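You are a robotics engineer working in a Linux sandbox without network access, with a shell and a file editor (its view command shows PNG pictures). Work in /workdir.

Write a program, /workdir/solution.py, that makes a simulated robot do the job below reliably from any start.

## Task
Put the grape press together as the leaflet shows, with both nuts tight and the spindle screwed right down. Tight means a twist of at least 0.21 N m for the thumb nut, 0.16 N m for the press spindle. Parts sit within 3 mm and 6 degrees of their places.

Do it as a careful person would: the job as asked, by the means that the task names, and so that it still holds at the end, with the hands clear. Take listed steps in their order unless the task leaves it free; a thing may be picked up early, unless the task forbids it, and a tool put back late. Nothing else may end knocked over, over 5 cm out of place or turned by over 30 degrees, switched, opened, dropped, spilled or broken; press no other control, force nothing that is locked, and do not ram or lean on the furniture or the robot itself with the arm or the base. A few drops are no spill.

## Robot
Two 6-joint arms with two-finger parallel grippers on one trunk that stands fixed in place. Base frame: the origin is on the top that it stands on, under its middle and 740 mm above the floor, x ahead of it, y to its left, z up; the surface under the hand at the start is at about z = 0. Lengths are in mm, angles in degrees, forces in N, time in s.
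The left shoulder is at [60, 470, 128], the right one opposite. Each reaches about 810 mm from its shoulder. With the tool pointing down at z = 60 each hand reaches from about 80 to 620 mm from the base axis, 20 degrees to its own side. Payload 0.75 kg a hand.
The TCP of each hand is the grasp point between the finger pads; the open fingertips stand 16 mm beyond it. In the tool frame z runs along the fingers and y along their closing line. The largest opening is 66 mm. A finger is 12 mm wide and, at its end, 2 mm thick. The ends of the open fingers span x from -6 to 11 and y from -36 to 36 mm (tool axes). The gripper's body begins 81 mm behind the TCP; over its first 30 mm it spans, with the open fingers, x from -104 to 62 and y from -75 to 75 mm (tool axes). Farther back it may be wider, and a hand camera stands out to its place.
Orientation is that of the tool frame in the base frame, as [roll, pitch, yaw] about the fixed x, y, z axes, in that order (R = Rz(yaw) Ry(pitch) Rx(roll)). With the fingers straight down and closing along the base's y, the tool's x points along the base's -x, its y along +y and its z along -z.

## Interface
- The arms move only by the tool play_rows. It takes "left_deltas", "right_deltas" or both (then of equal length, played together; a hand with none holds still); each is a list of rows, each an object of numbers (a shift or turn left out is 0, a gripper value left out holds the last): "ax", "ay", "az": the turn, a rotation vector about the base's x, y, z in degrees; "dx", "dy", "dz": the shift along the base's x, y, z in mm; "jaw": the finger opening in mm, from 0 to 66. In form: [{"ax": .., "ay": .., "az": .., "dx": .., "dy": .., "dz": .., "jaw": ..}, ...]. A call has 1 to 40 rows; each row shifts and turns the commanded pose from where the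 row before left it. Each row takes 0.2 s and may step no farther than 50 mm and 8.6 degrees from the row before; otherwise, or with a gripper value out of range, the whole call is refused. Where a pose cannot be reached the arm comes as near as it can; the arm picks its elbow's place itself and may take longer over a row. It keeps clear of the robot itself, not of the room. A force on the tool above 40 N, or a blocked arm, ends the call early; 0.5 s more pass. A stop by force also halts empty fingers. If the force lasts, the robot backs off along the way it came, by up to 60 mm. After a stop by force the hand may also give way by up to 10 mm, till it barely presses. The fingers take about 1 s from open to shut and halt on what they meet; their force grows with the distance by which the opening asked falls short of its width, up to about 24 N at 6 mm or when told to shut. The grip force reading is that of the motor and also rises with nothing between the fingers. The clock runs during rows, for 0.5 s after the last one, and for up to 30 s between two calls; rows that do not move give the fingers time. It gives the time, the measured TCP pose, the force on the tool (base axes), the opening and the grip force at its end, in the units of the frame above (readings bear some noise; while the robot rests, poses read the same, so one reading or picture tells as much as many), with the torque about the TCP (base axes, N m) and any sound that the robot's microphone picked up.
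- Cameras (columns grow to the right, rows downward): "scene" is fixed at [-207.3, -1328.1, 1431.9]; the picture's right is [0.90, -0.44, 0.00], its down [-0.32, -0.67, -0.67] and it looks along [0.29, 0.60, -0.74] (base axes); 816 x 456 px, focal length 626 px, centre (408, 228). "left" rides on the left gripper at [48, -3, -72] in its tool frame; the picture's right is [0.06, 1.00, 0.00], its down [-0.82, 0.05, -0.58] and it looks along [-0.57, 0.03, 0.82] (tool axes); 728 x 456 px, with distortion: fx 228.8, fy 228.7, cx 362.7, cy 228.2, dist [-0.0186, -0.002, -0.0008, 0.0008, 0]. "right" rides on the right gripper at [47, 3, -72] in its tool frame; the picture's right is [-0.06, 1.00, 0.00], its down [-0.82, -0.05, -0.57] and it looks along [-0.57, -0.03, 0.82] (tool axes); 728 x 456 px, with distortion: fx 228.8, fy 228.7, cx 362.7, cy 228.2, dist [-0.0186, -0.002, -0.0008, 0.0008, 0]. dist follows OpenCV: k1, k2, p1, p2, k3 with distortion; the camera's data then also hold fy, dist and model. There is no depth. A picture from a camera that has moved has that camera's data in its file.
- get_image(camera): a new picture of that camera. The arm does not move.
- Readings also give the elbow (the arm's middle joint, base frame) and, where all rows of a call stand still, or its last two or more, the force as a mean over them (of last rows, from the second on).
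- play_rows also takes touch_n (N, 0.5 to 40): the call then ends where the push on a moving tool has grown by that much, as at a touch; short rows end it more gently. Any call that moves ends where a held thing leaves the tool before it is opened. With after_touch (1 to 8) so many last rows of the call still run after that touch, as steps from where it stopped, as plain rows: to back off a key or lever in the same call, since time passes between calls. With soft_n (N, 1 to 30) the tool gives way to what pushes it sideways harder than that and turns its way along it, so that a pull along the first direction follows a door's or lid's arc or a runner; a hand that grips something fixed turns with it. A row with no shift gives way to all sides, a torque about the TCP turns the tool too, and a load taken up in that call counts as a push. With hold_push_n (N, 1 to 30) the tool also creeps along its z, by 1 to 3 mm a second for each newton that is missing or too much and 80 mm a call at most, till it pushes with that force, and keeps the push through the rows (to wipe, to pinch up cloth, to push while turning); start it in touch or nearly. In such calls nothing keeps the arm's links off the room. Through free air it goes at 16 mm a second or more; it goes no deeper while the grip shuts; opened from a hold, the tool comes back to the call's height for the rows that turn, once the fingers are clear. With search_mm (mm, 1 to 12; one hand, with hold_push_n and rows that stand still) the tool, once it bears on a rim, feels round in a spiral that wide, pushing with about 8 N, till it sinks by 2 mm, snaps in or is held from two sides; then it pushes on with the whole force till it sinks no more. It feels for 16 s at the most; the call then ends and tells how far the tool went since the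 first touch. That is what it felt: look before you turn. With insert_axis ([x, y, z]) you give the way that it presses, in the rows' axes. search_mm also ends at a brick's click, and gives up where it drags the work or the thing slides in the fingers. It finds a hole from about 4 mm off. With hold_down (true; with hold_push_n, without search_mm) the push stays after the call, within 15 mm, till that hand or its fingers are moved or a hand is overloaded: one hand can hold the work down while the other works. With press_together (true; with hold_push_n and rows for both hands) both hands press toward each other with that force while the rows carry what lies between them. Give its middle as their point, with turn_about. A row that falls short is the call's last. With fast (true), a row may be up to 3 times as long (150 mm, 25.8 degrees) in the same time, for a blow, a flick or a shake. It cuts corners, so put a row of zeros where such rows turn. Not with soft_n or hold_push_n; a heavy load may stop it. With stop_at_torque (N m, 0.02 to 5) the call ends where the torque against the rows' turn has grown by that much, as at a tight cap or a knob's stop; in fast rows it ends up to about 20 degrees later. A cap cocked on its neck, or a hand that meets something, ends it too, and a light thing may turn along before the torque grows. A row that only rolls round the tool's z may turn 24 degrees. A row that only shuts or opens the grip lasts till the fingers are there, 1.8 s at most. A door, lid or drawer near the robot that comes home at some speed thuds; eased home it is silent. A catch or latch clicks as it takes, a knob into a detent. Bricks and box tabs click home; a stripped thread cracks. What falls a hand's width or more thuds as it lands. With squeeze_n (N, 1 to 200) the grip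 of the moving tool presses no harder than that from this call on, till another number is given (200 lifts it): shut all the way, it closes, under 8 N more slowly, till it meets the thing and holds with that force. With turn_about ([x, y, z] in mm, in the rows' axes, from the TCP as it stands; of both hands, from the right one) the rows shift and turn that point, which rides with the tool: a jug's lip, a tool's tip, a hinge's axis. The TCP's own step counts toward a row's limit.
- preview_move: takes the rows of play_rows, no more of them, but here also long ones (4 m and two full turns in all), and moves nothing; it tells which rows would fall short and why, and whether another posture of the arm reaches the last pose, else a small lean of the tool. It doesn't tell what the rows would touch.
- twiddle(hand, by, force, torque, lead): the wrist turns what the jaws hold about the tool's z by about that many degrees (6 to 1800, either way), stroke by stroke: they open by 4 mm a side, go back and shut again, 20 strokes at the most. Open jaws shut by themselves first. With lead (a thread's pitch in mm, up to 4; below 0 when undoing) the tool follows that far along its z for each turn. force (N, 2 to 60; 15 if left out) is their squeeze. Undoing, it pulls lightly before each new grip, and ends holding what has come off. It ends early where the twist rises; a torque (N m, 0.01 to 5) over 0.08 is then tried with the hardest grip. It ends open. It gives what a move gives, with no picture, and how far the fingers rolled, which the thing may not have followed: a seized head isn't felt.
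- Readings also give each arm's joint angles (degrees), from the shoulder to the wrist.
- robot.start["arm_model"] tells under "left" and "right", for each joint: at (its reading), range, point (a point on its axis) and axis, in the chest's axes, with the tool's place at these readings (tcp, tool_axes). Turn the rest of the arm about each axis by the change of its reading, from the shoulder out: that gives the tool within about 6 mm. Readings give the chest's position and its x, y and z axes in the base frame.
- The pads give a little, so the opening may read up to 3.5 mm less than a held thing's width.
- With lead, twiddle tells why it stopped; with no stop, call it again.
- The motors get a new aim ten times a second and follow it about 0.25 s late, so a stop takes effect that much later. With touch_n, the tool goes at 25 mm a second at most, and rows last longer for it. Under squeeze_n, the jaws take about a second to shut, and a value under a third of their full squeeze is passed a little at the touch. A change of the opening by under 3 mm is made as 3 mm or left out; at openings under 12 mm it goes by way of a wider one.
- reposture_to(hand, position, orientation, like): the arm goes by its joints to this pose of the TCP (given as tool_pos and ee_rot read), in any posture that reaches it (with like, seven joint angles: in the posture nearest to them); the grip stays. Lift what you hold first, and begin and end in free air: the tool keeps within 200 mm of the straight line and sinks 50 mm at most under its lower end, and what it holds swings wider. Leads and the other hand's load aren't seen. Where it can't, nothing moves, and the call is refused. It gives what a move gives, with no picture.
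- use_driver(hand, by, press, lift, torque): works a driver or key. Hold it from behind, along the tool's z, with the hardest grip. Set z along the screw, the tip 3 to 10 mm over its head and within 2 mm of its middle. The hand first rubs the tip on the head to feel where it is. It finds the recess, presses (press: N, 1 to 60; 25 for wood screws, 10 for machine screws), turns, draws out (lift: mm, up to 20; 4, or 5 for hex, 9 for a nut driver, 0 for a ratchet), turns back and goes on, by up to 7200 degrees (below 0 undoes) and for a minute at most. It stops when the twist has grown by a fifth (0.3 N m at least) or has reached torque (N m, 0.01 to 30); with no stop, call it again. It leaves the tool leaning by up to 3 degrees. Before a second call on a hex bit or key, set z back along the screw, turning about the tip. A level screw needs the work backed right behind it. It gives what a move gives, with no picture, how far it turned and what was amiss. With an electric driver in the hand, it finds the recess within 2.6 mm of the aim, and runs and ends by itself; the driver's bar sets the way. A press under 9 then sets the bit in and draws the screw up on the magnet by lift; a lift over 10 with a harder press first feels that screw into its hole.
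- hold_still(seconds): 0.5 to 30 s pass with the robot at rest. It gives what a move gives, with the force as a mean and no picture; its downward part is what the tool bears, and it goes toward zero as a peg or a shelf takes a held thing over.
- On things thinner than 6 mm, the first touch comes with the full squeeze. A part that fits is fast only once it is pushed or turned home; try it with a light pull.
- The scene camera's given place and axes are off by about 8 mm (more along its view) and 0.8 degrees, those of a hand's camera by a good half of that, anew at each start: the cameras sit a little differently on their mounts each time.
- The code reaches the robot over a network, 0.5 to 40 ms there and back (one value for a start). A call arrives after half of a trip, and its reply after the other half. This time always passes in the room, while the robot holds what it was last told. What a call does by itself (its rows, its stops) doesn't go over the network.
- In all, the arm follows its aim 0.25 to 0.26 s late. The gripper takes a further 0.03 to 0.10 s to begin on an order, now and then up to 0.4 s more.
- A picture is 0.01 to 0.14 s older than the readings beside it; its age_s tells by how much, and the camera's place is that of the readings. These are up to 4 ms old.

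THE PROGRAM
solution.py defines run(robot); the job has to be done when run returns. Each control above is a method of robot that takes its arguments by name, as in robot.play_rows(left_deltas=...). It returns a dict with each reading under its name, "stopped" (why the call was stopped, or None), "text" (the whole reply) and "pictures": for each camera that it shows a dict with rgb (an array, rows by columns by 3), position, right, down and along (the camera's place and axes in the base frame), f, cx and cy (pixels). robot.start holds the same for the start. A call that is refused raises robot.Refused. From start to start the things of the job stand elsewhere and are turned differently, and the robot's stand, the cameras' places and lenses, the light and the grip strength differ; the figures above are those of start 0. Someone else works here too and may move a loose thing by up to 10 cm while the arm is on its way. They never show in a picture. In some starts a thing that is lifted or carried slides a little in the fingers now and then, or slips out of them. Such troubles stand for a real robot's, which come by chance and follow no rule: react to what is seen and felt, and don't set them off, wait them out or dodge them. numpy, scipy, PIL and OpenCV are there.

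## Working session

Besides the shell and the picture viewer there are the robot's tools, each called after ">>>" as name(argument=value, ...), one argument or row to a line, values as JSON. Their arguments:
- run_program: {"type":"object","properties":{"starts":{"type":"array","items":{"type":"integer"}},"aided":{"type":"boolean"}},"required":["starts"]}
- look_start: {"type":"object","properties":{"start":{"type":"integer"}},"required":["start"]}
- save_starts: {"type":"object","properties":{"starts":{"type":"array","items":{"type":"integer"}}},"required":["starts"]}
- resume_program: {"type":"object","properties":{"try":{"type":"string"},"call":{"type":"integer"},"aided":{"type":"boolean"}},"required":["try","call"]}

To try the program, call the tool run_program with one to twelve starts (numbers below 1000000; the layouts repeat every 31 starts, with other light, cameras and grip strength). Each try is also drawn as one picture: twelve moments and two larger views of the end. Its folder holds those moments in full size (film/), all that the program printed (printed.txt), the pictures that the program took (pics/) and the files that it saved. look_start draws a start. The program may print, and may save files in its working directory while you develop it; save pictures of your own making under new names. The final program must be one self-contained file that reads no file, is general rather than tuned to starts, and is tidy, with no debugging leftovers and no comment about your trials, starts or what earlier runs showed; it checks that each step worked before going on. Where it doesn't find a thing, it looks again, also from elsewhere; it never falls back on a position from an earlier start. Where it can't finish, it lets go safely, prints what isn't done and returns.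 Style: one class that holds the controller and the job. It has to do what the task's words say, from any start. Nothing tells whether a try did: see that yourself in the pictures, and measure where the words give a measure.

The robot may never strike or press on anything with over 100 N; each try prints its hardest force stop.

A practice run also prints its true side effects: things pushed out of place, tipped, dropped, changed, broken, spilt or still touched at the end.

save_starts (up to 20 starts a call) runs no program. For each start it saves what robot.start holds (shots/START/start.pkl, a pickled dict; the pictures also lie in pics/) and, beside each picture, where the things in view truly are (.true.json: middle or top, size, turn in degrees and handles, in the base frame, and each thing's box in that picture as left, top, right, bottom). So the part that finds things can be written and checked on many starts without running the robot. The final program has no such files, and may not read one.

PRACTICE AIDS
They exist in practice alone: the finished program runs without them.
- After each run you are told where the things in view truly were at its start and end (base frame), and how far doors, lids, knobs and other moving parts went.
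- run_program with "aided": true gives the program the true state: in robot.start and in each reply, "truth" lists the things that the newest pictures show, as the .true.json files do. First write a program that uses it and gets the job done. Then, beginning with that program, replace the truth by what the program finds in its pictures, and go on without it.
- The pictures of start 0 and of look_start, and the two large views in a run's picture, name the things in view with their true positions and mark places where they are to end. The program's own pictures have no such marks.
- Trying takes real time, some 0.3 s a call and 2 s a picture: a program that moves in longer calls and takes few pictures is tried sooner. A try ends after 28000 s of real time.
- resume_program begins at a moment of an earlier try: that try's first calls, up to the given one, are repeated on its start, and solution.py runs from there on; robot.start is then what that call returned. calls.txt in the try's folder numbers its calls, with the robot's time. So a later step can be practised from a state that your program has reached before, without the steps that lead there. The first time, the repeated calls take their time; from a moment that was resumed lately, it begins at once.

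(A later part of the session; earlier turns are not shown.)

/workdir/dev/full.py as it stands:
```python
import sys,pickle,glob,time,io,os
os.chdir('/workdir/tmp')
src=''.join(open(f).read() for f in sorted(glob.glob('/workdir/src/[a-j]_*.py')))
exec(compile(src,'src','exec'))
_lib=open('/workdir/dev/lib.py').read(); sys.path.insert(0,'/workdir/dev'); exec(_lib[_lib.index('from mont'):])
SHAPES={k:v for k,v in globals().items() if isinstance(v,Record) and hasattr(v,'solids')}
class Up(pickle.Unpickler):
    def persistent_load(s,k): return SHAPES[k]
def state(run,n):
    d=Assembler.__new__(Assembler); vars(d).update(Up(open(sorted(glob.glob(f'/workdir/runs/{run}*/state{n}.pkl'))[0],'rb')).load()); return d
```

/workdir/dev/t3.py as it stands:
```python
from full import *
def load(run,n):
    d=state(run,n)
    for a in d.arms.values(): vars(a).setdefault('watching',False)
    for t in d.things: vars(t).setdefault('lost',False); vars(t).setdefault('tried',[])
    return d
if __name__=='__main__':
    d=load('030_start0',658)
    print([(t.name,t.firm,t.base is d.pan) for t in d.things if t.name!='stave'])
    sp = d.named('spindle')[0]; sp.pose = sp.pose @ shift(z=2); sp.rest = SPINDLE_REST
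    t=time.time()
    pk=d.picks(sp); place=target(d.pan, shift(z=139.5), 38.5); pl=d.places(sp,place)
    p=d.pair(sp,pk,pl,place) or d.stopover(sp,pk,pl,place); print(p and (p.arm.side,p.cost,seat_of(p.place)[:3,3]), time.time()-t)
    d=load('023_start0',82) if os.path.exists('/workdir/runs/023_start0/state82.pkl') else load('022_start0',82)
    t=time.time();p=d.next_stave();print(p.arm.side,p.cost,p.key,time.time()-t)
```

```bash
cd /workdir/src; cat g_look.py j_job.py
```

```text
    # ------------------------------------------------------------ seeing

    def snap(self, arm):
        picture = self.robot.get_image(camera=arm.side)["pictures"][arm.side]
        return Record(arm=arm, picture=picture, joints=arm.joints, gap=arm.gap)

    def view(self, shot):
        arm, tool = shot.arm, self.tool(shot.arm, shot.joints)
        return make_view(shot.picture, tool @ arm.mount @ frame(arm.calibration[15:18], arm.calibration[18:]), tool, shot.gap)

    def vantage(self, arm, target, distance, swing=0, lean=0, roll=0):
        """Joints from which the camera sees the target, as near to the asked side, lean and roll as can be."""
        facing = heading(np.subtract(target[:2], SHOULDER[arm.side][:2, 3])) + swing
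        solids = self.obstacles(arm)
        trials = product((0, 10, -10, 20, -20, 32, -32, 44), (0, 45, -45, 90, -90), (0, 40, 80, 130))
        for more, turn, back in sorted(trials, key=lambda trial: np.abs(trial) @ (1, 0.2, 0.3)):
            joints = self.posture(arm, camera_on(target, distance + back, pointing(facing + turn, lean + more) @ about(2, roll)))
            if joints is not None and self.clearance(arm, joints, solids) > 25:
                return joints
        raise Setback("no place to look from")

    def look_at(self, arm, target, distance, **stance):
        self.travel(arm, self.vantage(arm, np.array(target, float), distance, **stance))
        if not arm.held:
            self.set_jaw(arm, WIDE)
        return self.snap(arm)

    def survey(self, arm, y):
        """Pictures of a strip of the table on this arm's side."""
        shots = []
        for x in (90, 260, 430, 590):
            with suppress(Setback):
                swing = -heading((x - 60, arm.outward * (y - 470)))
                shots.append(self.look_at(arm, (x, arm.outward * y, 0), 400, swing=swing, lean=(x - 260) / 20))
        return shots

    def see_fingers(self, shots):
        """The best sighting of the fingertips in one arm's pictures, or None. Its camera may be far off along its view."""
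        best, seen = Record(match=0.5), None
        for shot, along in product(shots, (0, 5, -5, 10, -10, 15, -15, 20, -20, 26, -26)):
            view = self.view(shot)
            view.free[:] = True
            guess = shift(*along * view.pose[:3, 2]) @ self.tool(shot.arm, shot.joints)
            result = best_fit(view, finger_shape(shot.gap), guess, (6, 6, 6, 0.3, 0.3, 0.3), 25, enough=0.9)
            if result.match > best.match:
                best, seen = result, (shot.arm.side, None, *sighting(view, result))
            if best.match > 0.9:
                break
        return seen

    def calibrate(self):
        """Works out how the arms and their cameras are truly bent, from the fingertips and from views of the pan."""
        mounts, pan = {side: arm.mount for side, arm in self.arms.items()}, None
        sightings = [seen for arm in self.arms.values() if (seen := self.see_fingers(arm.shots))]

        def update():
            nonlocal pan
            calibrations, pan = calibrated(mounts, sightings)
            for side, arm in self.arms.items():
                arm.calibration = calibrations[side]

        def learn(shot, known):
            view = self.view(shot)
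            guesses = [pan] if known else likely_places(view, PAN, 3 if pan is None else 1)
            if pan is not None:
                guesses = [shift(*guess[:3, 3]) @ level(shift(*-pan[:3, 3]) @ pan) for guess in guesses]
            result = max((best_fit(view, PAN, guess, LOOSE, 20) for guess in guesses), key=merit, default=NO_FIT)
            if result.match < 0.55 or result.share < 0.45:
                return False
            sightings.append((shot.arm.side, shot.joints, *sighting(view, result)))
            update()
            return True

        of_fingers, useful = len(sightings), []
        for arm in self.arms.values():
            good = []
            for swing, lean, roll, distance in PAN_VIEWS:
                with suppress(Setback):
                    middle = (340, -30) if pan is None else pan[:2, 3]
                    shot = self.look_at(arm, (*middle, RING_TOP), distance, swing=swing, lean=lean, roll=roll)
                    good += [shot] * learn(shot, len(good) > 2)
                if len(good) == 8:
                    break
            if len(good) < 4:
                raise Setback("the pan was not found")
            useful += good
            if turn := right_way_round(map(self.view, useful), pan):
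                pan = pan @ about(2, turn)
                sightings[of_fingers:] = [(shot.arm.side, shot.joints, *sighting(view, best_fit(view, PAN, pan, LOOSE, 20)))
                                          for shot in useful for view in [self.view(shot)]]
                update()
        self.pan = self.add("pan", PAN, pan)

    def add(self, name, own, pose, base=None):
        self.things.append(Record(name=name, shape=own, pose=pose, base=base, firm=base is not None, rest=np.eye(4),
                                  lost=False, tried=[]))
        return self.things[-1]

    def relocate(self, thing, pose):
        """Moves a thing in the mind, with all that stands on it."""
        change = pose @ inverse(thing.pose)
        for member in self.things:
            if member is thing or member.base is thing:
                member.pose = change @ member.pose

    def whole(self, thing):
        """A thing with all that is firm on it: these things, and their shape as it stands on the table."""
        members = [member for member in self.things if member is thing or member.base is thing and member.firm]
        return members, joined([(member.shape, thing.rest @ inverse(thing.pose) @ member.pose) for member in members])

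    def behold(self, view, thing, doubt=3.0, tries=4, others=()):
        """Fits a thing that stands on the table, with all that is firm on it; gives the fit, or None if it is not seen."""
        (members, own), ground = self.whole(thing), self.grounded(thing) @ inverse(thing.rest)
        tipping = 5.0 if thing.shape is SPINDLE or ground[2, 3] > 1 else max(0.7, doubt / 8)
        result = best_fit(view, own, ground, (doubt, doubt, max(2.5, doubt / 2), tipping, tipping, doubt / 2), tries,
                          self.solids(members) + list(others))
        enough = 0.43 if thing.shape is SPINDLE else 0.52   # steel and fitted parts show little edge
        if thing is self.pan and result.share > 0.25:
            enough = 0.36 if len(members) > 14 else 0.43
        if result.match < enough or result.share < (0.05 if thing is self.pan else 0.12):
            return None
        result.pose = result.pose @ thing.rest
        return result

    def observe(self, view, thing, doubt=3.0, tries=4):
        if result := self.behold(view, thing, doubt, tries):
            self.relocate(thing, result.pose)
        return result

    def stand_by(self, arm, place):
        """Has the other hand's camera watch the held thing over its place, from the side and from a new one each time."""
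        watcher, spot = self.other(arm), carry(seat_of(place), (0, 0, place.depth))
        middle = spot + (carry(place.base.pose, (0, 0, 70)) - spot) / 3
        facing, hand = heading(spot - SHOULDER[watcher.side][:3, 3]), self.other_arm(watcher)
        solids, around = self.obstacles(watcher) + hand, spot + 30 * np.array(list(product((-1, 1), repeat=3)))
        part = carry(shift(z=place.depth + 9) @ seat_of(place), self.random.choice(arm.held.shape.edges[:, :3], 20))
        stances = []
        for swing, lean, distance in product(range(-75, 76, 15), (35, 45, 55, 65), (250, 290, 330)):
            tool = camera_on(middle, distance, pointing(facing + swing, lean))
            joints = self.posture(watcher, tool)
            if joints is not None and self.clearance(watcher, joints, solids) > 29:
                eye = carry(tool, CAMERA)
                blind = 2 * hidden(eye, around, hand).mean() + hidden(eye, part, hand + self.solids([arm.held])).mean()
                blind += 0.25 * (1 - abs(tool[:2, 0] @ self.tool(arm)[:2, 1]) / length(tool[:2, 0]))
                blind += 0.5 * (watcher.watching and apart(tool, self.tool(watcher)) < 90)
                stances.append((50 * blind + abs(swing) / 6 + abs(lean - 55) / 3 + distance / 8, joints))
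        watcher.watching = True
        for _, joints in sorted(stances, key=lambda stance: stance[0])[:4]:
            with suppress(Setback):
                return self.travel(watcher, joints)
        watcher.watching = False

    def candidates(self, shots, own, others, tries=3):
        results = [best_fit(view, own, guess, (15, 15, 3, 1, 1, 10), tries, others, enough=0.72 if tries < 10 else 0.9)
                   for view in map(self.view, shots) for guess in likely_places(view, own, 3, others)]
        chosen = []
        for result in sorted(results, key=merit, reverse=True):
            if merit(result) > 0.25 and all(apart(result.pose, other.pose) > 20 for other in chosen):
                chosen.append(result)
        return chosen

    def nearest_arm(self, pose):
        return self.arms["left" if pose[1, 3] > 0 else "right"]

    def surveys(self, arm):
        """Sets of pictures of the whole table, strip by strip, from this arm's side on."""
        for side, y in product((arm, self.other(arm)), (330, 140, 520)):
            yield self.survey(side, y)

    def confirm(self, own, guess, others):
        """Looks closely at a shape that seems to be on the table; gives its pose if it is there."""
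        distance = 240 + 0.6 * np.ptp(own.edges[:, :3], axis=0).max()
        for swing in (0, self.random.choice((-70, 70))):
            with suppress(Setback):
                view = self.view(self.look_at(self.nearest_arm(guess), carry(guess, (0, 0, own.patch[1])), distance, swing=swing))
                guesses = [guess] + [place for place in likely_places(view, own, 3, others) if apart(place, guess) < 60]
                result = max((best_fit(view, own, place, (10, 10, 3, 2, 2, 10), 5, others) for place in guesses), key=merit)
                enough = 0.5 if own.patch is RACK.patch else 0.53 if own is UPRIGHT_SPINDLE else 0.6
                if own is LYING_SPINDLE:   # steel shows little edge
                    enough = 0.38 if len(guesses) > 1 else 0.52
                if merit(result) < enough - 0.12 or abs(result.pose[2, 3]) > 9 or not fits_in(own, result.pose, others):
                    break
                if merit(result) > enough:
                    return result.pose
        return None

    def find(self, arm, looks, outlooks, without=()):
        """Finds one of these shapes on the table, by sets of pictures and most likely on this arm's side; gives it and its pose."""
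        others = self.solids(without)
        for shots in outlooks:
            found = [(merit(result) + 0.1 * (self.nearest_arm(result.pose) is arm) - 0.1 * (own is UPRIGHT_SPINDLE), own, result.pose)
                     for own in looks for result in self.candidates(shots, own, others)]
            for _, own, guess in sorted(found, key=lambda item: -item[0])[:3]:
                if (pose := self.confirm(own, guess, others)) is not None:
                    return own, pose
        return None, None

    def find_stray(self, thing, shots):
        """Finds a thing that fell and does not lie flat on the table; gives its shape and its pose."""
        views, near = list(map(self.view, shots)), [other for other in self.things if not other.lost and apart(other.pose, thing.pose) < 330]
        for view in views:
            for other in (other for other in near if other.base is None):
                self.observe(view, other)
            view.distances = edge_distances(view, joined([(other.shape, other.pose) for other in near or [self.pan]]))
        found, others = [], self.solids()
        holes = self.vacant(thing, self.slots() + self.pockets()) if thing.shape is STAVE else []
        guesses = [seat for seat in map(seat_of, holes) if apart(seat, thing.pose) < 50]
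        edges = np.vstack([visible_edges(thing.shape, 200 * np.array(eye)) for eye in product((-1, 1), repeat=3)])
        poses = fallen(thing.shape, thing.pose, others, self.random)
        for guess in guesses + climb(views, self.random.choice(edges, 50), poses, self.random):
            results = sorted((best_fit(view, thing.shape, guess, (3, 3, 3, 4, 4, 4), 5, others) for view in views), key=merit)
            if results[-1] is not NO_FIT and self.vacant(thing, [target(None, results[-1].pose, 0)], -4):
                found.append((sum(map(merit, results[-2:])), results[-1].pose))
        score, pose = max(found, key=lambda item: item[0], default=(0, None))
        return (thing.shape, pose) if score > 1.0 else (None, None)

    # ------------------------------------------------------------ the job

    def stock_rack(self, rack):
        """Sees which of the rack's staves still stand in it; the others are lost."""
        view = self.view(self.look_at(self.nearest_arm(rack.pose), carry(rack.pose, (0, 0, 60)), 270))
        self.observe(view, rack)
        for stave in self.named("stave"):
            if stave.base is rack and not self.behold_member(view, stave, stave.pose):
                stave.base, stave.firm, stave.lost = None, False, True

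    def search(self, thing):
        """Finds a thing again that was moved or has fallen."""
        if thing is self.pan:
            return self.find_pan_again()
        if thing.base is not None and thing.base is not self.pan and not thing.lost:
            return self.search(thing.base)
        members = [member for member in self.things if member.base is thing]
        looks = [at_rest(self.whole(thing)[1], np.eye(4), 360, RACK.patch)] if members else looks_of(thing.shape)
        arm, thing.lost = self.nearest_arm(thing.pose), True
        shots = []
        for swing in (0, 65, -65):
            with suppress(Setback):
                shots.append(self.look_at(arm, (*thing.pose[:2, 3], 20), 330, swing=swing, lean=10))
        own, pose = self.find(arm, looks, [shots], [thing] + members)
        if own is None and shots and not members:
            own, pose = self.find_stray(thing, shots)
        if own is None:
            own, pose = self.find(arm, looks, self.surveys(arm), [thing] + members)
        if own is None:
            raise Setback(f"the {thing.name} was not found")
        turn = min(symmetries(thing.shape), key=lambda turn: length(twist(inverse(thing.pose) @ pose @ own.rest @ turn)[3:]))
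        self.relocate(thing, pose @ own.rest @ turn)
        thing.base, thing.rest, thing.lost = None, own.rest @ turn, False
        if members:
            self.stock_rack(thing)

    def rise(self, arm):
        """Takes the hand out of a tight spot."""
        if self.clearance(arm, arm.joints, self.obstacles(arm)) < 12:
            self.relax(arm)
            tool = self.tool(arm)
            for way in (50, 35, 20):
                if (joints := self.posture(arm, shift(z=way) @ tool if arm.held else tool @ shift(z=-way), 8)) is not None:
                    self.glide(arm, joints, 8)
                    break

    def set_aside(self, arm):
        """Puts down what the hand holds; from a little above the table, if it has slid in the fingers."""
        thing, options, solids = arm.held, [], self.obstacles(arm)
        thing.pose = self.tool(arm) @ arm.grip
        places = self.resting_places(thing, [arm.side])
        for first, lift in product(range(0, len(places), 15), (0, 5, 11)):
            for place in places[first:first + 15]:
                place = target(place.base, shift(z=lift * (place.base is None)) @ place.seat, place.depth)
                rise = self.headroom(thing, seat_of(place), place.depth)
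                for turn in symmetries(thing.shape):
                    tool = seat_of(place) @ inverse(arm.grip @ turn)
                    effort = self.effort(arm, tool, arm.width, place.depth, rise, solids, thing.shape is BEAM)
                    options += [(effort + len(options) / 50, place, turn)] * bool(effort < np.inf)
            if options:
                _, place, turn = min(options, key=lambda option: option[0])
                arm.grip, arm.first_grip = arm.grip @ turn, arm.first_grip @ turn
                return self.put(arm, place)
        raise Setback(f"there is no place to put the {thing.name} down")

    def recover(self):
        """After a setback: frees the hands and finds what is lost."""
        for arm in self.arms.values():
            arm.watching = False
            if arm.held and not self.holds(arm):
                arm.held.pose, arm.held.lost, arm.held = self.tool(arm) @ arm.grip, True, None
            self.rise(arm)
        for arm in self.arms.values():
            if arm.held:
                self.set_aside(arm)
        for thing in self.things:
            if thing.lost:
                self.search(thing)

    def get_bearings(self):
        """Clears the hands from the middle, takes pictures of the table, and calibrates the arms on the pan."""
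        for arm in self.arms.values():
            self.take_aim(arm)
            self.play(arm, np.linspace(arm.joints, arm.joints + (0, -7, 0, 0, 4, 0), 4)[1:])
        for arm in self.arms.values():
            arm.shots = self.survey(arm, 330)
        self.calibrate()
        leaflets = self.candidates([shot for arm in self.arms.values() for shot in arm.shots[2:]], LEAFLET, self.solids(), 20)
        self.wall = max(self.wall, left_edge(map(self.view, self.arms["left"].shots)) + 30)
        self.unknown[0] = box((100, 800), (-700, 700), (0, 100))
        if leaflets and leaflets[0].match > 0.6:
            self.add("leaflet", LEAFLET, leaflets[0].pose)
            del self.unknown[1]

    def take_stock(self):
        """Finds the next of the things on the table. The block is only in the way, and need not be found."""
        side, name, own = self.wanted[0]
        arm = self.arms[side]
        outlooks = chain((arm.shots, self.other(arm).shots), self.surveys(arm))
        look, pose = self.find(arm, [FULL_RACK] if own is RACK else looks_of(own), outlooks)
        if look is not None:
            thing = self.add(name, own, pose @ look.rest)
            thing.rest, self.wall = look.rest, max(self.wall, carry(pose, look.edges[:, :3])[:, 1].max() + 45)
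            for slot in SLOTS if own is RACK else ():
                self.add("stave", STAVE, pose @ slot, thing)
        elif own is not BLOCK:
            raise Setback(f"the {name} was not found")
        del self.wanted[0]
        if not self.wanted:
            del self.unknown[0]

    def named(self, name):
        return [thing for thing in self.things if thing.name == name]

    def find_pan_again(self):
        """Looks for the pan, with all that is fitted to it, round where it was. Its ring looks alike after a twelfth of a turn."""
        def best_of(places):
            results = [NO_FIT]
            for place in places:
                self.relocate(self.pan, place)
                results.append(self.behold(view, self.pan, 5) or NO_FIT)
            self.relocate(self.pan, old)
            return max(results, key=merit)

        old, views = level(self.pan.pose), []
        loose = joined([(thing.shape, thing.pose) for thing in self.things if self.pan is not thing and self.pan is not thing.base])
        for swing in (0, 60, -60):
            view = self.view(self.look_at(self.nearest_arm(old), carry(old, (0, 0, 60)), 360, swing=swing, lean=10))
            view.distances, views = edge_distances(view, loose), views + [view]
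            edges = self.random.choice(visible_edges(self.whole(self.pan)[1], carry(inverse(old), view.eye)), 80)
            poses = old @ about(2, 14 * self.random.normal(size=30000))
            poses[:, :2, 3] += self.random.normal(size=(30000, 2)) * self.random.uniform(5, 80, (30000, 1))
            if merit(result := best_of([old] + climb(views, edges, poses, self.random, (1, 1, 0.3, 0, 0, 0.7)))) > 0.38:
                self.relocate(self.pan, max(result, best_of([result.pose @ about(2, turn) for turn in (-30, 30)]), key=merit).pose)
                self.pan.lost = False
                return
        raise Setback("the pan was not seen again")

    def bring(self, thing, options):
        """Picks the thing up for one of these places, by way of stopovers if need be; gives the plan."""
        for _ in range(3):
            if (plan := self.plan(thing, options)) is None:
                break
            self.pick(plan)
            if plan.place.base is self.pan:
                return plan
            self.put(plan.arm, plan.place)
        raise Setback(f"no grasp takes the {thing.name} to its place")

    def make_sure(self, arm, thing, tool, slack):
        """Makes sure that a part is on the pan where it is thought to be: from behind the tool, in doubt from other sides."""
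        seat = inverse(self.pan.pose) @ thing.pose

        def sits():
            off = inverse(self.pan.pose @ seat) @ thing.pose
            return seen and length(off[:3, 3]) < slack and tilt(off) < slack + 1

        seen = self.inspect(arm, thing, tool)
        for looker, swing in ((arm, 50), (self.other(arm), 0), (arm, -50)):
            if sits():
                break
            with suppress(Setback):
                if looker is not arm:
                    self.find_pan_again()
                view = self.view(self.look_at(looker, carry(self.pan.pose @ seat, (0, 0, 50)), 230, swing=swing, lean=25))
                seen |= bool(self.observe(view, self.pan, 8, 10)) and self.behold_member(view, thing, self.pan.pose @ seat)
        if not sits():
            thing.base, thing.lost = None, True
            raise Setback(f"the {thing.name} does not sit in its place")
        thing.pose = self.pan.pose @ seat

    def finish(self, plan, slack=3.5):
        """Puts the held part in its place on the pan."""
        self.put(plan.arm, plan.place)
        self.make_sure(plan.arm, plan.thing, self.tool(plan.arm), slack)
        plan.thing.firm = plan.thing.shape.thread is None

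    def fit_part(self, name, seat, depth):
        self.finish(self.bring(self.named(name)[0], [target(self.pan, seat, depth)]))

    def urgency(self, plan):
        """How much sooner than others a pocket should be filled: it may be hard now, or get so once the others are full."""
        crowd = [solid for seat in POCKETS if seat is not plan.place.seat for solid in placed(self.pan.pose @ seat, STAVE.solids)]
        later = min((cost for cost, *_ in self.efforts(plan.thing, [plan.place], plan.picks, crowd).values()), default=20)
        return (2 * max(plan.placing, later) + 6 * (abs(plan.place.seat[1, 3]) < 1)
                + apart(seat_of(plan.place), SHOULDER[plan.arm.side]) / 60 - 1.5 * plan.arm.parked)

    def next_stave(self):
        """The plan for the stave that had best go in next: a stray one, else that for the hardest pocket."""
        racked = [stave for stave in self.unfitted("stave") if stave.base is not None and stave.base is not self.pan]
        for stave in (stave for stave in self.unfitted("stave") if all(stave is not other for other in racked)):
            if plan := self.plan(stave, self.vacant(stave, self.pockets())):
                return plan
        if not racked:
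            return None
        tables = [self.efforts(racked[0], [pocket]) for pocket in self.vacant(racked[0], self.pockets())]
        plans = [[self.pair(stave, picks, places) for places in tables] for stave in racked for picks in [self.picks(stave)]]
        matches = zip(*linear_sum_assignment([[plan.cost if plan else 40 for plan in row] for row in plans]))
        if chosen := [plans[row][column] for row, column in matches if plans[row][column]]:
            return max(chosen, key=self.urgency)
        return next(filter(None, (self.stopover(stave, self.picks(stave), places) for stave in racked for places in tables)), None)

    def fit_stave(self, _):
        if (plan := self.next_stave()) is None:
            raise Setback("no grasp takes a stave to a pocket")
        self.pick(plan)
        if plan.place.base is self.pan:
            self.finish(plan)
        else:
            self.put(plan.arm, plan.place)

    def fit_screw(self, name, holes, top):
        """Screws down the part that is on its thread; if none is, sets one on."""
        thing = max(self.unfitted(name), key=lambda thing: thing.base is self.pan)
        if thing.base is self.pan:
            return self.screw_down(thing)
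        start, yaws = thing.shape.thread.start, range(0, thing.shape.period or 1, 15)
        options = [target(self.pan, shift(x, 0, start) @ about(2, yaw), top - start) for x, yaw in product(holes, yaws)]
        self.finish(self.bring(thing, self.vacant(thing, options)), 6)

    def unfitted(self, name):
        return [thing for thing in self.named(name) if not (thing.base is self.pan and thing.firm)]

    def persist(self, left, step, *details):
        """Repeats a step till nothing is left for it to do, and recovers from its setbacks."""
        in_vain, shaken = 0, False
        while (before := left()) or shaken:
            try:
                if shaken:
                    self.recover()
                shaken = False
                if before:
                    step(*details)
            except self.mishaps as setback:
                print(f"Setback: {setback}.")
                shaken = True
            in_vain = 0 if left() < before else in_vain + 1
            if in_vain > MOST_TRIES:
                raise Setback("a step was tried too often")

    def steps(self):
        """The leaflet's steps: the parts' name, how they are fitted and where."""
        return (("drain board", self.fit_part, shift(z=FLOOR), RING_TOP - FLOOR),
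                ("stave", self.fit_stave),
                ("hoop", self.fit_part, shift(z=HOOP_SEAT) @ about(2, 15), 14),
                ("pressing plate", self.fit_part, shift(z=PLATE_SEAT), HOOP_SEAT + 18 - PLATE_SEAT),
                ("beam", self.fit_part, shift(z=BEAM_SEAT), STUD_TOP - BEAM_SEAT),
                ("thumb nut", self.fit_screw, (-POST_RADIUS, POST_RADIUS), STUD_TOP),
                ("spindle", self.fit_screw, (0,), BEAM_SEAT + 28))

    def prepare(self):
        self.persist(lambda: self.pan is None, self.get_bearings)
        self.persist(lambda: len(self.wanted), self.take_stock)

    def assemble(self, steps):
        for name, step, *details in steps:
            self.persist(lambda: len(self.unfitted(name)), step, name, *details)
            print(f"Fitted: {len(self.named(name))} x {name}.")

    def stand_down(self, arm):
        """Lets go of what the hand may still hold, on a free spot or else on what is below, and takes the hand clear."""
        arm.watching = False
        with suppress(*self.mishaps):
            self.rise(arm)
            if arm.held and self.holds(arm):
                self.set_aside(arm)
        with suppress(*self.mishaps):
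            if arm.held and self.holds(arm):
                self.sense(self.robot.play_rows(**{f"{arm.side}_deltas": [{"dz": -10}] * 40}, touch_n=18))
                arm.aim, arm.sure = arm.joints.copy(), False
                self.release(arm)
            arm.held = None
            self.park(arm)

    def do_job(self):
        try:
            self.prepare()
            self.assemble(self.steps())
        except Exception as error:   # whatever it was, the hands have to let go
            print(f"Giving up: {error}.")
        for arm in sorted(self.arms.values(), key=lambda arm: arm.parked):
            self.stand_down(arm)
        undone = [name for name, *_ in self.steps() if self.unfitted(name) or not self.named(name)]
        print(f"Not fitted: {', '.join(undone)}." if undone else "The press is put together.")
```

```bash
cd /workdir/dev; (timeout 560 python mock.py 0 1 2 3 4 5 6 7 > /workdir/tmp/m1.txt 2>&1 &) ; timeout 560 python mock.py 8 9 10 11 12 13 14 15 > /workdir/tmp/m2.txt 2>&1; sleep 10; cat /workdir/tmp/m1.txt /workdir/tmp/m2.txt | sed 's/sta\.[lr][0-9]*\/[0-9]*:[0-9]*>\? //g' | cut -c1-260
```

```text
Fitted: 1 x drain board.
Fitted: 12 x stave.
Fitted: 1 x hoop.
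Fitted: 1 x pressing plate.
Fitted: 1 x beam.
The thumb nut is tight, at 0.40 N m.
The thumb nut is tight, at 0.40 N m.
Fitted: 2 x thumb nut.
0 FAILED AttributeError("'Mock' object has no attribute 'mishaps'")Traceback (most recent call last):
  File "src", line 2140, in persist
  File "src", line 2123, in fit_screw
  File "src", line 1892, in screw_down
  File "src", line 1866, in lever
  File "src", line 1771, in wrist_twist
AttributeError: 'types.SimpleNamespace' object has no attribute 'torque'

During handling of the above exception, another exception occurred:

Traceback (most recent call last):
  File "/workdir/dev/mock.py", line 50, in play
    try: d.assemble(steps or d.steps()); [d.park(a) for a in d.arms.values()]; r='OK'
         ~~~~~~~~~~^^^^^^^^^^^^^^^^^^^^
  File "src", line 2164, in assemble
  File "src", line 2141, in persist
AttributeError: 'Mock' object has no attribute 'mishaps'
 54s dra.r17/2:0 hoo.l19/30:5 pre.r34/1:0 bea.l32/19:9> bea.r32/25:5 thu.l30/19:2 Sr16 thu.l30/24:7> thu.r30/10:3 Sr0 spi.r9/31:9> spi.r9/24:4 Sr0
Fitted: 1 x drain board.
Fitted: 12 x stave.
Fitted: 1 x hoop.
Fitted: 1 x pressing plate.
Fitted: 1 x beam.
The thumb nut is tight, at 0.40 N m.
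The thumb nut is tight, at 0.40 N m.
Fitted: 2 x thumb nut.
1 FAILED AttributeError("'Mock' object has no attribute 'mishaps'")Traceback (most recent call last):
  File "src", line 2140, in persist
  File "src", line 2123, in fit_screw
  File "src", line 1892, in screw_down
  File "src", line 1866, in lever
  File "src", line 1771, in wrist_twist
AttributeError: 'types.SimpleNamespace' object has no attribute 'torque'

During handling of the above exception, another exception occurred:

Traceback (most recent call last):
  File "/workdir/dev/mock.py", line 50, in play
    try: d.assemble(steps or d.steps()); [d.park(a) for a in d.arms.values()]; r='OK'
         ~~~~~~~~~~^^^^^^^^^^^^^^^^^^^^
  File "src", line 2164, in assemble
  File "src", line 2141, in persist
AttributeError: 'Mock' object has no attribute 'mishaps'
 52s dra.r17/2:0 hoo.l19/30:6 pre.r34/0:0 bea.l32/36:8> bea.r32/0:2 thu.l30/22:2 Sr14 thu.l30/36:9> thu.r30/10:3 Sr0 spi.r9/2:3 Sr0
Fitted: 1 x drain board.
Fitted: 12 x stave.
Fitted: 1 x hoop.
Fitted: 1 x pressing plate.
Fitted: 1 x beam.
The thumb nut is tight, at 0.40 N m.
The thumb nut is tight, at 0.40 N m.
Fitted: 2 x thumb nut.
2 FAILED AttributeError("'Mock' object has no attribute 'mishaps'")Traceback (most recent call last):
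  File "src", line 2140, in persist
  File "src", line 2123, in fit_screw
  File "src", line 1906, in screw_down
RuntimeError: the spindle does not screw down

During handling of the above exception, another exception occurred:

Traceback (most recent call last):
  File "/workdir/dev/mock.py", line 50, in play
    try: d.assemble(steps or d.steps()); [d.park(a) for a in d.arms.values()]; r='OK'
         ~~~~~~~~~~^^^^^^^^^^^^^^^^^^^^
  File "src", line 2164, in assemble
  File "src", line 2141, in persist
AttributeError: 'Mock' object has no attribute 'mishaps'
 49s dra.r17/1:1 hoo.l19/0:3 pre.r34/10:1 bea.l32/0:1 thu.l30/12:2 Sl12 thu.l30/36:3 Sl6 spi.r9/18:5 Sl4
Fitted: 1 x drain board.
Fitted: 12 x stave.
Fitted: 1 x hoop.
Fitted: 1 x pressing plate.
Fitted: 1 x beam.
The thumb nut is tight, at 0.40 N m.
The thumb nut is tight, at 0.40 N m.
Fitted: 2 x thumb nut.
3 FAILED AttributeError("'Mock' object has no attribute 'mishaps'")Traceback (most recent call last):
  File "src", line 2140, in persist
  File "src", line 2123, in fit_screw
  File "src", line 1906, in screw_down
RuntimeError: the spindle does not screw down

During handling of the above exception, another exception occurred:

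Traceback (most recent call last):
  File "/workdir/dev/mock.py", line 50, in play
    try: d.assemble(steps or d.steps()); [d.park(a) for a in d.arms.values()]; r='OK'
         ~~~~~~~~~~^^^^^^^^^^^^^^^^^^^^
  File "src", line 2164, in assemble
  File "src", line 2141, in persist
AttributeError: 'Mock' object has no attribute 'mishaps'
 54s dra.r17/12:2 hoo.l19/1:2 pre.r34/20:2 bea.l32/1:0 thu.l30/10:1 Sl10 thu.l30/23:3 Sl0 spi.r11.5/45:16> spi.r9/24:3 Sl0
Fitted: 1 x drain board.
Fitted: 12 x stave.
Fitted: 1 x hoop.
Fitted: 1 x pressing plate.
Fitted: 1 x beam.
The thumb nut is tight, at 0.40 N m.
The thumb nut is tight, at 0.40 N m.
Fitted: 2 x thumb nut.
4 FAILED AttributeError("'Mock' object has no attribute 'mishaps'")Traceback (most recent call last):
  File "src", line 2140, in persist
  File "src", line 2123, in fit_screw
  File "src", line 1906, in screw_down
RuntimeError: the spindle does not screw down

During handling of the above exception, another exception occurred:

Traceback (most recent call last):
  File "/workdir/dev/mock.py", line 50, in play
    try: d.assemble(steps or d.steps()); [d.park(a) for a in d.arms.values()]; r='OK'
         ~~~~~~~~~~^^^^^^^^^^^^^^^^^^^^
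  File "src", line 2164, in assemble
  File "src", line 2141, in persist
AttributeError: 'Mock' object has no attribute 'mishaps'
 58s dra.r17/10:1 hoo.l19/1:3 pre.r34/20:1 bea.l32/20:2 thu.l30/1:0 Sl0 thu.l30/42:6 Sr30 spi.r9/30:9> spi.l9/38:2 Sl18
Fitted: 1 x drain board.
Fitted: 12 x stave.
Fitted: 1 x hoop.
Fitted: 1 x pressing plate.
Fitted: 1 x beam.
The thumb nut is tight, at 0.40 N m.
The thumb nut is tight, at 0.40 N m.
Fitted: 2 x thumb nut.
5 FAILED AttributeError("'Mock' object has no attribute 'mishaps'")Traceback (most recent call last):
  File "src", line 2140, in persist
  File "src", line 2123, in fit_screw
  File "src", line 1906, in screw_down
RuntimeError: the spindle does not screw down

During handling of the above exception, another exception occurred:

Traceback (most recent call last):
  File "/workdir/dev/mock.py", line 50, in play
    try: d.assemble(steps or d.steps()); [d.park(a) for a in d.arms.values()]; r='OK'
         ~~~~~~~~~~^^^^^^^^^^^^^^^^^^^^
  File "src", line 2164, in assemble
  File "src", line 2141, in persist
AttributeError: 'Mock' object has no attribute 'mishaps'
 52s dra.r17/31:2 hoo.l19/1:3 pre.r34/42:4 bea.l32/10:1 thu.l30/1:0 Sl0 thu.l30/35:3 Sl24 spi.r9/38:8> spi.l9/24:4 Sl8
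Fitted: 1 x drain board.
Fitted: 12 x stave.
Fitted: 1 x hoop.
Fitted: 1 x pressing plate.
Fitted: 1 x beam.
The thumb nut is tight, at 0.40 N m.
The thumb nut is tight, at 0.40 N m.
Fitted: 2 x thumb nut.
6 FAILED AttributeError("'Mock' object has no attribute 'mishaps'")Traceback (most recent call last):
  File "src", line 2140, in persist
  File "src", line 2123, in fit_screw
  File "src", line 1906, in screw_down
RuntimeError: the spindle does not screw down

During handling of the above exception, another exception occurred:

Traceback (most recent call last):
  File "/workdir/dev/mock.py", line 50, in play
    try: d.assemble(steps or d.steps()); [d.park(a) for a in d.arms.values()]; r='OK'
         ~~~~~~~~~~^^^^^^^^^^^^^^^^^^^^
  File "src", line 2164, in assemble
  File "src", line 2141, in persist
AttributeError: 'Mock' object has no attribute 'mishaps'
 53s dra.r17/2:0 hoo.l19/1:3 pre.r34/0:0 bea.l32/36:11> bea.r32/25:4 thu.l30/29:3 Sr14 thu.l30/36:5 Sr0 spi.r9/38:3 Sr0
Fitted: 1 x drain board.
Fitted: 12 x stave.
Fitted: 1 x hoop.
Fitted: 1 x pressing plate.
Fitted: 1 x beam.
The thumb nut is tight, at 0.40 N m.
The thumb nut is tight, at 0.40 N m.
Fitted: 2 x thumb nut.
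8 FAILED AttributeError("'Mock' object has no attribute 'mishaps'")Traceback (most recent call last):
  File "src", line 2140, in persist
  File "src", line 2123, in fit_screw
  File "src", line 1906, in screw_down
RuntimeError: the spindle does not screw down

During handling of the above exception, another exception occurred:

Traceback (most recent call last):
  File "/workdir/dev/mock.py", line 50, in play
    try: d.assemble(steps or d.steps()); [d.park(a) for a in d.arms.values()]; r='OK'
         ~~~~~~~~~~^^^^^^^^^^^^^^^^^^^^
  File "src", line 2164, in assemble
  File "src", line 2141, in persist
AttributeError: 'Mock' object has no attribute 'mishaps'
 53s dra.r17/2:0 hoo.l19/42:6 pre.r34/0:0 bea.l32/2:2> bea.r32/10:1 thu.l30/24:3 Sr20 thu.l30/20:3> thu.r30/0:1 Sr0 spi.r9/37:1 Sr4
Fitted: 1 x drain board.
Fitted: 12 x stave.
Fitted: 1 x hoop.
Fitted: 1 x pressing plate.
Fitted: 1 x beam.
The thumb nut is tight, at 0.40 N m.
The thumb nut is tight, at 0.40 N m.
Fitted: 2 x thumb nut.
9 FAILED AttributeError("'Mock' object has no attribute 'mishaps'")Traceback (most recent call last):
  File "src", line 2140, in persist
  File "src", line 2123, in fit_screw
  File "src", line 1906, in screw_down
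RuntimeError: the spindle does not screw down

During handling of the above exception, another exception occurred:

Traceback (most recent call last):
  File "/workdir/dev/mock.py", line 50, in play
    try: d.assemble(steps or d.steps()); [d.park(a) for a in d.arms.values()]; r='OK'
         ~~~~~~~~~~^^^^^^^^^^^^^^^^^^^^
  File "src", line 2164, in assemble
  File "src", line 2141, in persist
AttributeError: 'Mock' object has no attribute 'mishaps'
 52s dra.r17/2:0 hoo.l19/30:5 pre.r34/0:0 bea.l32/12:9> bea.r32/24:5 thu.l30/36:6 Sr0 thu.r30/41:7 Sr0 spi.r9/0:2 Sr0
Fitted: 1 x drain board.
Fitted: 12 x stave.
Fitted: 1 x hoop.
Fitted: 1 x pressing plate.
Fitted: 1 x beam.
The thumb nut is tight, at 0.40 N m.
The thumb nut is tight, at 0.40 N m.
Fitted: 2 x thumb nut.
10 FAILED AttributeError("'Mock' object has no attribute 'mishaps'")Traceback (most recent call last):
  File "src", line 2140, in persist
  File "src", line 2123, in fit_screw
  File "src", line 1906, in screw_down
RuntimeError: the spindle does not screw down

During handling of the above exception, another exception occurred:

Traceback (most recent call last):
  File "/workdir/dev/mock.py", line 50, in play
    try: d.assemble(steps or d.steps()); [d.park(a) for a in d.arms.values()]; r='OK'
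         ~~~~~~~~~~^^^^^^^^^^^^^^^^^^^^
  File "src", line 2164, in assemble
  File "src", line 2141, in persist
AttributeError: 'Mock' object has no attribute 'mishaps'
 42s dra.r17/22:1 hoo.l19/1:3 pre.r34/30:2 bea.l32/10:2 thu.l30/0:0 Sl0 thu.l30/31:6 Sr4 spi.r9/37:1 Sl12
Fitted: 1 x drain board.
Fitted: 12 x stave.
Fitted: 1 x hoop.
Fitted: 1 x pressing plate.
Fitted: 1 x beam.
The thumb nut is tight, at 0.40 N m.
The thumb nut is tight, at 0.40 N m.
Fitted: 2 x thumb nut.
11 FAILED AttributeError("'Mock' object has no attribute 'mishaps'")Traceback (most recent call last):
  File "src", line 2140, in persist
  File "src", line 2123, in fit_screw
  File "src", line 1906, in screw_down
RuntimeError: the spindle does not screw down

During handling of the above exception, another exception occurred:

Traceback (most recent call last):
  File "/workdir/dev/mock.py", line 50, in play
    try: d.assemble(steps or d.steps()); [d.park(a) for a in d.arms.values()]; r='OK'
         ~~~~~~~~~~^^^^^^^^^^^^^^^^^^^^
  File "src", line 2164, in assemble
  File "src", line 2141, in persist
AttributeError: 'Mock' object has no attribute 'mishaps'
 55s dra.r17/20:2 hoo.l19/1:3 pre.r34/30:2 bea.l32/1:0 thu.l30/1:1 Sl0 thu.l30/23:2 Sl14 spi.r9/25:4> spi.r9/38:2 Sl0
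Fitted: 1 x drain board.
Fitted: 12 x stave.
Fitted: 1 x hoop.
Fitted: 1 x pressing plate.
Fitted: 1 x beam.
The thumb nut is tight, at 0.40 N m.
The thumb nut is tight, at 0.40 N m.
Fitted: 2 x thumb nut.
12 FAILED AttributeError("'Mock' object has no attribute 'mishaps'")Traceback (most recent call last):
  File "src", line 2140, in persist
  File "src", line 2123, in fit_screw
  File "src", line 1906, in screw_down
RuntimeError: the spindle does not screw down

During handling of the above exception, another exception occurred:

Traceback (most recent call last):
  File "/workdir/dev/mock.py", line 50, in play
    try: d.assemble(steps or d.steps()); [d.park(a) for a in d.arms.values()]; r='OK'
         ~~~~~~~~~~^^^^^^^^^^^^^^^^^^^^
  File "src", line 2164, in assemble
  File "src", line 2141, in persist
AttributeError: 'Mock' object has no attribute 'mishaps'
 58s dra.r17/3:0 hoo.l19/1:3 pre.r34/0:0 bea.l32/12:10> bea.r32/20:7 thu.l30/42:6 Sr14 thu.l30/36:3 Sr0 spi.r9/38:2 Sr2
Fitted: 1 x drain board.
Fitted: 12 x stave.
Fitted: 1 x hoop.
Fitted: 1 x pressing plate.
Fitted: 1 x beam.
The thumb nut is tight, at 0.40 N m.
The thumb nut is tight, at 0.40 N m.
Fitted: 2 x thumb nut.
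13 FAILED AttributeError("'Mock' object has no attribute 'mishaps'")Traceback (most recent call last):
  File "src", line 2140, in persist
  File "src", line 2123, in fit_screw
  File "src", line 1906, in screw_down
RuntimeError: the spindle does not screw down

During handling of the above exception, another exception occurred:

Traceback (most recent call last):
  File "/workdir/dev/mock.py", line 50, in play
    try: d.assemble(steps or d.steps()); [d.park(a) for a in d.arms.values()]; r='OK'
         ~~~~~~~~~~^^^^^^^^^^^^^^^^^^^^
  File "src", line 2164, in assemble
  File "src", line 2141, in persist
AttributeError: 'Mock' object has no attribute 'mishaps'
 51s dra.r17/2:0 hoo.l19/1:3 pre.r34/10:1 bea.l32/24:2 thu.l30/10:2 Sl0 thu.l30/42:5 Sr0 spi.r9/23:2 Sr10
Fitted: 1 x drain board.
Fitted: 12 x stave.
Fitted: 1 x hoop.
Fitted: 1 x pressing plate.
Fitted: 1 x beam.
The thumb nut is tight, at 0.40 N m.
The thumb nut is tight, at 0.40 N m.
Fitted: 2 x thumb nut.
14 FAILED AttributeError("'Mock' object has no attribute 'mishaps'")Traceback (most recent call last):
  File "src", line 2140, in persist
  File "src", line 2123, in fit_screw
  File "src", line 1906, in screw_down
RuntimeError: the spindle does not screw down

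During handling of the above exception, another exception occurred:

Traceback (most recent call last):
  File "/workdir/dev/mock.py", line 50, in play
    try: d.assemble(steps or d.steps()); [d.park(a) for a in d.arms.values()]; r='OK'
         ~~~~~~~~~~^^^^^^^^^^^^^^^^^^^^
  File "src", line 2164, in assemble
  File "src", line 2141, in persist
AttributeError: 'Mock' object has no attribute 'mishaps'
 50s dra.r17/0:0 hoo.l19/0:3 pre.r34/10:1 bea.l32/24:5 thu.l30/21:2 Sl20 thu.l30/11:3 Sr0 spi.r9/1:3 Sr10
Traceback (most recent call last):
  File "/workdir/dev/mock.py", line 55, in <module>
    for k in map(int,sys.argv[1:]): print(k,play(layout(k)),flush=True)
                                                 ~~~~~~^^^
  File "/workdir/dev/mock.py", line 39, in layout
    D=glob.glob(f'/workdir/runs/{run}')[0]; st=sorted(int(f.split('state')[1][:-4]) for f in glob.glob(D+'/state*.pkl'))[0]
      ~~~~~~~~~~~~~~~~~~~~~~~~~~~~~~~~~^^^
IndexError: list index out of range
```

```bash
cd /workdir/src; cat i_screw.py; cat c_parts.py | sed -n 60,110p
```

```text
    # ------------------------------------------------------------ screwing

    def stance(self, thing):
        """The arm, the least leaning turn of its tool and the lean with which it can roll over the thing."""
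        spot = carry(thing.pose, (0, 0, thing.shape.thread.grip))
        arms = sorted(self.arms.values(), key=lambda arm: apart(thing.pose, SHOULDER[arm.side]))
        for lean, arm, aside in product(range(0, 40, 2), arms, (0, 45, 90)):
            facing = heading(spot - SHOULDER[arm.side][:3, 3])
            turn = pointing(facing - aside * arm.outward, lean) @ about(2, -aside * arm.outward)
            postures = [self.posture(arm, shift(*spot) @ turn @ shift(*-TIPS) @ shift(z=-back))
                        for back in (0, thing.shape.thread.lift + 8)]
            if all(joints is not None for joints in postures) and postures[0][2] > 52 - lean / 2:
                return arm, turn, lean
        raise Setback(f"the {thing.name} is out of reach")

    def rolled(self, aim, angle, step=8.3):
        """Aims that turn the wrist alone to this angle."""
        return list(np.linspace(aim, np.r_[aim[:5], angle], int(abs(angle - aim[5]) / step) + 2)[1:])

    def wrist_twist(self, arm):
        return np.dot(arm.torque, -links(arm.side, arm.joints)[2][:3, 2])

    def height_on_thread(self, thing):
        return (inverse(self.pan.pose) @ thing.pose)[2, 3] - thing.shape.thread.seat

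    def is_down(self, thing):
        """Whether a thing is as far down on its thread as the camera can tell."""
        return self.height_on_thread(thing) < 3.5

    def gauge(self, arm, thing):
        """Sees how far down a thing is on its thread, how it is turned and just where that thread is."""
        view = self.view(self.snap(arm))
        self.observe(view, self.pan, 2)
        result = self.fit_member(view, thing, thing.pose, (2, 2, 3, 0.7, 0.7, 10), 9)
        if result.match < 0.42:
            raise Setback(f"the {thing.name} is not seen on its thread")
        self.relocate(self.pan, shift(*(result.pose - thing.pose)[:2, 3]) @ self.pan.pose)
        change = twist(inverse(thing.pose) @ result.pose)
        thing.pose = thing.pose @ frame((0, 0, change[2]), (0, 0, change[5]))

    def steady(self, arm, joints, slack):
        """Gets the fingertips to where these joints have them, in height to within slack; tells whether it did."""
        for attempt in range(10):
            if not arm.sure:   # after a stop the aim is unknown, but it is no farther from a free arm than friction allows
                arm.aim = np.clip(arm.aim, *np.sort(arm.joints + self.leads(arm, arm.joints), axis=0))
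            tips = carry(self.tool(arm), TIPS)
            off = tips - carry(self.tool(arm, joints), TIPS)
            if attempt > 2 and off[2] > slack + 5:   # the fingers stand on something
                break
            goal = self.spare_wrist(arm, joints, TIPS, 1.5)
            if length(off[:2]) < 2.8 and abs(joints[5] - arm.joints[5]) < 8:
                if abs(off[2]) < slack:
                    return True
                goal = arm.joints.copy()
                goal[2] += np.degrees(off[2] / length(tips[:2] - links(arm.side, goal)[0][:2, 3]))
            self.play(arm, [goal if joint_room(arm.side, goal) > 0 else joints], learn=True, rest=True)
        return False

    def take_turn(self, arm, thing, turn, first, tips, look):
        """Lets go of a thing that is being screwed and gets ready for a new stroke: with the wrist rolled back to about first,
        and the fingertips at this height on the thing."""
        thread = thing.shape.thread

        def joints(back):
            rolls = np.arange(first, first + max(thing.shape.period, 1), 2)
            roll = rolls[np.abs((turn @ about(2, rolls))[:, :3, 1] @ thing.pose[:3, 1]).argmin()]
            spot = carry(thing.pose, (0, 0, tips - np.clip(self.height_on_thread(thing) / 2, 0, 2.5)))
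            return self.reaching(arm, shift(*spot) @ turn @ about(2, roll) @ shift(*-TIPS) @ shift(z=-back), 4)

        if thread.lift:
            lifted = np.r_[joints(thread.lift)[:5], arm.joints[5]]
            self.play(arm, list(np.linspace(arm.joints, lifted, 4)[1:]) + [lifted] + self.rolled(lifted, joints(0)[5]), jaw=thread.opening)
        else:
            self.send(arm, self.rolled(arm.aim, joints(0)[5]), jaw=thread.opening)
        if look:
            self.gauge(arm, thing)
        if thread.lift:
            self.steady(arm, joints(thread.lift), 6)
            self.glide(arm, joints(0), 8, rest=True)
        if not self.steady(arm, joints(0), thread.slack + np.clip(self.height_on_thread(thing) / 3, 0, 1.5)):
            raise Setback(f"the fingers did not get round the {thing.name}")

    def wind(self, arm, thing, angle, step, **options):
        """Grips the thing and turns it on till the wrist is at this angle; tells whether nothing stopped it."""
        before = arm.joints[5]
        ran = self.send(arm, self.rolled(arm.aim, angle, step), jaw=0, **options)
        if not -5.5 < arm.gap - arm.width < 8:   # leaning fingers stand wider
            self.relax(arm)
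            self.set_jaw(arm, thing.shape.thread.opening)
            raise Setback(f"the fingers slid off the {thing.name}")
        turned = arm.joints[5] - before
        thing.pose = thing.pose @ frame((0, 0, -turned / 360 * thing.shape.thread.pitch), (0, 0, -turned))
        return ran

    def tighten(self, arm, thing, angle):
        """Turns on in small steps, by the angle and a little farther while the twist is high.

        Tells whether the twist got high enough, or so high that the fingers slip, and gives its peak."""
        twists, tight = [0], thing.shape.thread.tight
        for turned in np.arange(3.5, angle + 10, 3.5):
            self.wind(arm, thing, arm.aim[5] + 3.5, 2)
            twists.append(self.wrist_twist(arm))
            done = twists[-1] > tight + 0.16 or tight + 0.07 < twists[-2] > twists[-1] - 0.02
            if done or turned > angle - 3 and twists[-1] < tight + 0.03:
                break
        return done, max(twists)

    def lever(self, arm):
        """Turns the open fingers gently against the spindle's bar, as they would slip on its hub before it is right down.

        Tells whether it came to its stop, and gives the twist's peak."""
        twists, start = [0], arm.aim[5]
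        for angle in np.arange(48, 84, 0.7):
            if not self.send(arm, self.rolled(arm.aim, start + angle)):
                break
            twists.append(self.wrist_twist(arm))
            if twists[-1] > STOP_TWIST:
                break
        self.send(arm, self.rolled(arm.aim, arm.aim[5] - 20))
        return max(twists) > STOP_TWIST, max(twists)

    def screw_down(self, thing):
        """Spins a thing down in wide strokes, and tightens it in short ones once it gets stiff."""
        thread, period = thing.shape.thread, thing.shape.period
        arm, turn, lean = self.stance(thing)
        swing = 90 if period else 115 if lean < 10 else np.degrees(np.arcsin(0.16 / np.sin(np.radians(lean))))
        hold = inverse(thing.pose) @ shift(*carry(thing.pose, (0, 0, thread.grip))) @ turn @ shift(*-TIPS)
        self.make_sure(arm, thing, thing.pose @ hold, 8)
        self.approach(arm, thing, hold, thread.width)
        self.gauge(arm, thing)
        arm.width, middle, unseen, stiff, proofs = thread.width, arm.joints[5], 0, self.is_down(thing), 0
        if not thread.lift:
            self.glide(arm, self.reaching(arm, thing.pose @ hold, 4), 8, rest=True)
        for _ in range(int(thread.turns * 180 / swing) + 16):
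            look, by_bar = stiff or unseen > 400, stiff and thing.shape is SPINDLE
            first = -10 - lean / 4 - period / 2 if stiff else -swing - period / 6
            self.take_turn(arm, thing, turn, first, thread.grip - 8 * by_bar, look)
            unseen = (0 if look else unseen) + (np.inf if by_bar else 2 * swing)
            if stiff and not self.is_down(thing):
                stiff, proofs = False, 0
            elif stiff:
                done, peak = self.lever(arm) if by_bar else self.tighten(arm, thing, 35)
                stiff, proofs = peak >= thread.tight, (proofs + 1) * done
            else:
                stiff = not self.wind(arm, thing, middle + swing, 6 if self.is_down(thing) else 8.3, stop_at_torque=0.17 + lean / 600)
            if proofs > (lean >= 10 and not by_bar):   # leaning fingers rub, which may pass for a twist once
                thing.firm = True
                print(f"The {thing.name} is tight, at {peak:.2f} N m.")
                break
            if stiff:
                self.relax(arm)
        self.relax(arm)
        self.set_jaw(arm, thread.opening)
        self.glide(arm, self.backed_off(arm, self.tool(arm), thing), 8)
        if not thing.firm:
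            raise Setback(f"the {thing.name} does not screw down")
    edges += [line((131.3, -15.3, z), (131.3, 15.3, z), 2) for z in faces] + 2 * [circle(3, STUD_TOP, POST_RADIUS)]
    return shape([box((0, 131.3), (-15.3, 15.3), faces), stud], edges, 2 * [stud])


def spindle_shape():
    bar = shift(z=BAR_HEIGHT) @ about(0, 90)
    drums = [drum(4.7, (1, 21)), drum(5.7, (23, 51)), drum(13.2, (51, 79.5)), drum(4.35, (-41, 41), bar)]
    knobs = [drum(5, (side * 43, side * 53), bar) for side in (-1, 1)]
    return shape(drums + knobs, 2 * [circle(13.2, 51), circle(13.2, 79.5), circle(3.4, 0)], drums,
                 2 * [((0, side * 48, BAR_HEIGHT), 8) for side in (-1, 1)], 180)


def at_rest(own, rest, period, patch):
    """A shape as it lies on the table; rest is its pose there."""
    lying = joined([(own, rest)])
    lying.period, lying.patch, lying.rest = period, patch, rest
    return lying


BAR_HEIGHT = 70.0
PAN, BEAM, STUD, SPINDLE = pan_shape(), beam_shape(), stud_shape(), spindle_shape()
DRAIN = turned_shape([(56.5, 12), (8.4, 33.3)], "warm")
PLATE = turned_shape([(62.5, 12), (16.9, 82), (12, 85)], "warm")
NUT = turned_shape([(8, 4), (15, 14)], "warm", 4.1)
HOOP = shape([drum(84, (0, 18), bore=80), drum(84, (14, 18), bore=65.2)], [circle(84, 18), circle(65.2, 18), circle(84, 0)],
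             period=30, patch=("dark", 18, [drum(84, FLAT, bore=65)]))
STAVE = shape([box((-14, 14), (-6, 6), (2.3, 87.7)), box((-12.55, 12.55), (-4.55, 4.55), (0, 90))],
              [rectangle(12.55, 4.55, 90), rectangle(14, 6, 87.7), rectangle(14, 6, 2.3), uprights(14, 6, (2.3, 87.7))],
              period=180)
RACK = brick_shape(72, 45, 25.5, 180, "warm")
SLOTS = [shift(x, y, 6) for x, y in product((-46, 0, 46), (-27, 27))]
POCKETS = [about(2, 30 * k) @ shift(POCKET_RADIUS, 0, FLOOR) @ about(2, 90) for k in range(12)]
FULL_RACK = at_rest(joined([(RACK, np.eye(4))] + [(STAVE, slot) for slot in SLOTS]), np.eye(4), 180, RACK.patch)
BLOCK = brick_shape(29.7, 29.7, 59.5, 90, "warm", [circle(7.2, 59.5)])
SPINDLE_REST = shift(z=13.2) @ about(1, 90) @ shift(z=-BAR_HEIGHT)
KNOBS = [drum(7.5, FLAT, shift(0, y)) for y in (-48, 48)]
LYING_SPINDLE = at_rest(SPINDLE, SPINDLE_REST, 360, ("dark", 13, KNOBS))
UPRIGHT_SPINDLE = at_rest(SPINDLE, shift(z=7.5), 180, ("dark", 77, KNOBS))
del UPRIGHT_SPINDLE.solids[:2]   # its hub rests on the block, and its shank may be in there
LYING_STAVES = [at_rest(STAVE, shift(z=z) @ about(2, yaw) @ about(axis, 90) @ shift(z=-45), 180,
                        ("warm", 2 * z, [box((-45, 45), (-y, y), FLAT)])) for axis, yaw, y, z in ((0, 90, 14, 6), (1, 0, 6, 14))]
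SHEET = shift(z=1) @ about(1, -60) @ shift(150.5)
LEAFLET = shape([box((-150, 150), (-211, 211), (-20, 0), SHEET)], [moved(SHEET, rectangle(150.5, 211.5, 0))], period=50,
                patch=("pale", 12, [box((7, 40), (-211, 211), FLAT)]))


def finger_shape(gap):
    """The outlines of the fingertips, in the tool frame."""
    outlines = (((-0.4, 0, 16), (9.1, 0, 16)), ((9.1, 2.3, 16), (14.6, 12, -9.1)), ((-0.4, 0, 16), (-17.2, 4.8, -28.5)))
    return shape([], [line(*(np.add(ends, (0, gap / 2 - 0.1, 0)) * (1, side, 1)), 1.5)
                      for ends in outlines for side in (-1, 1)])
```

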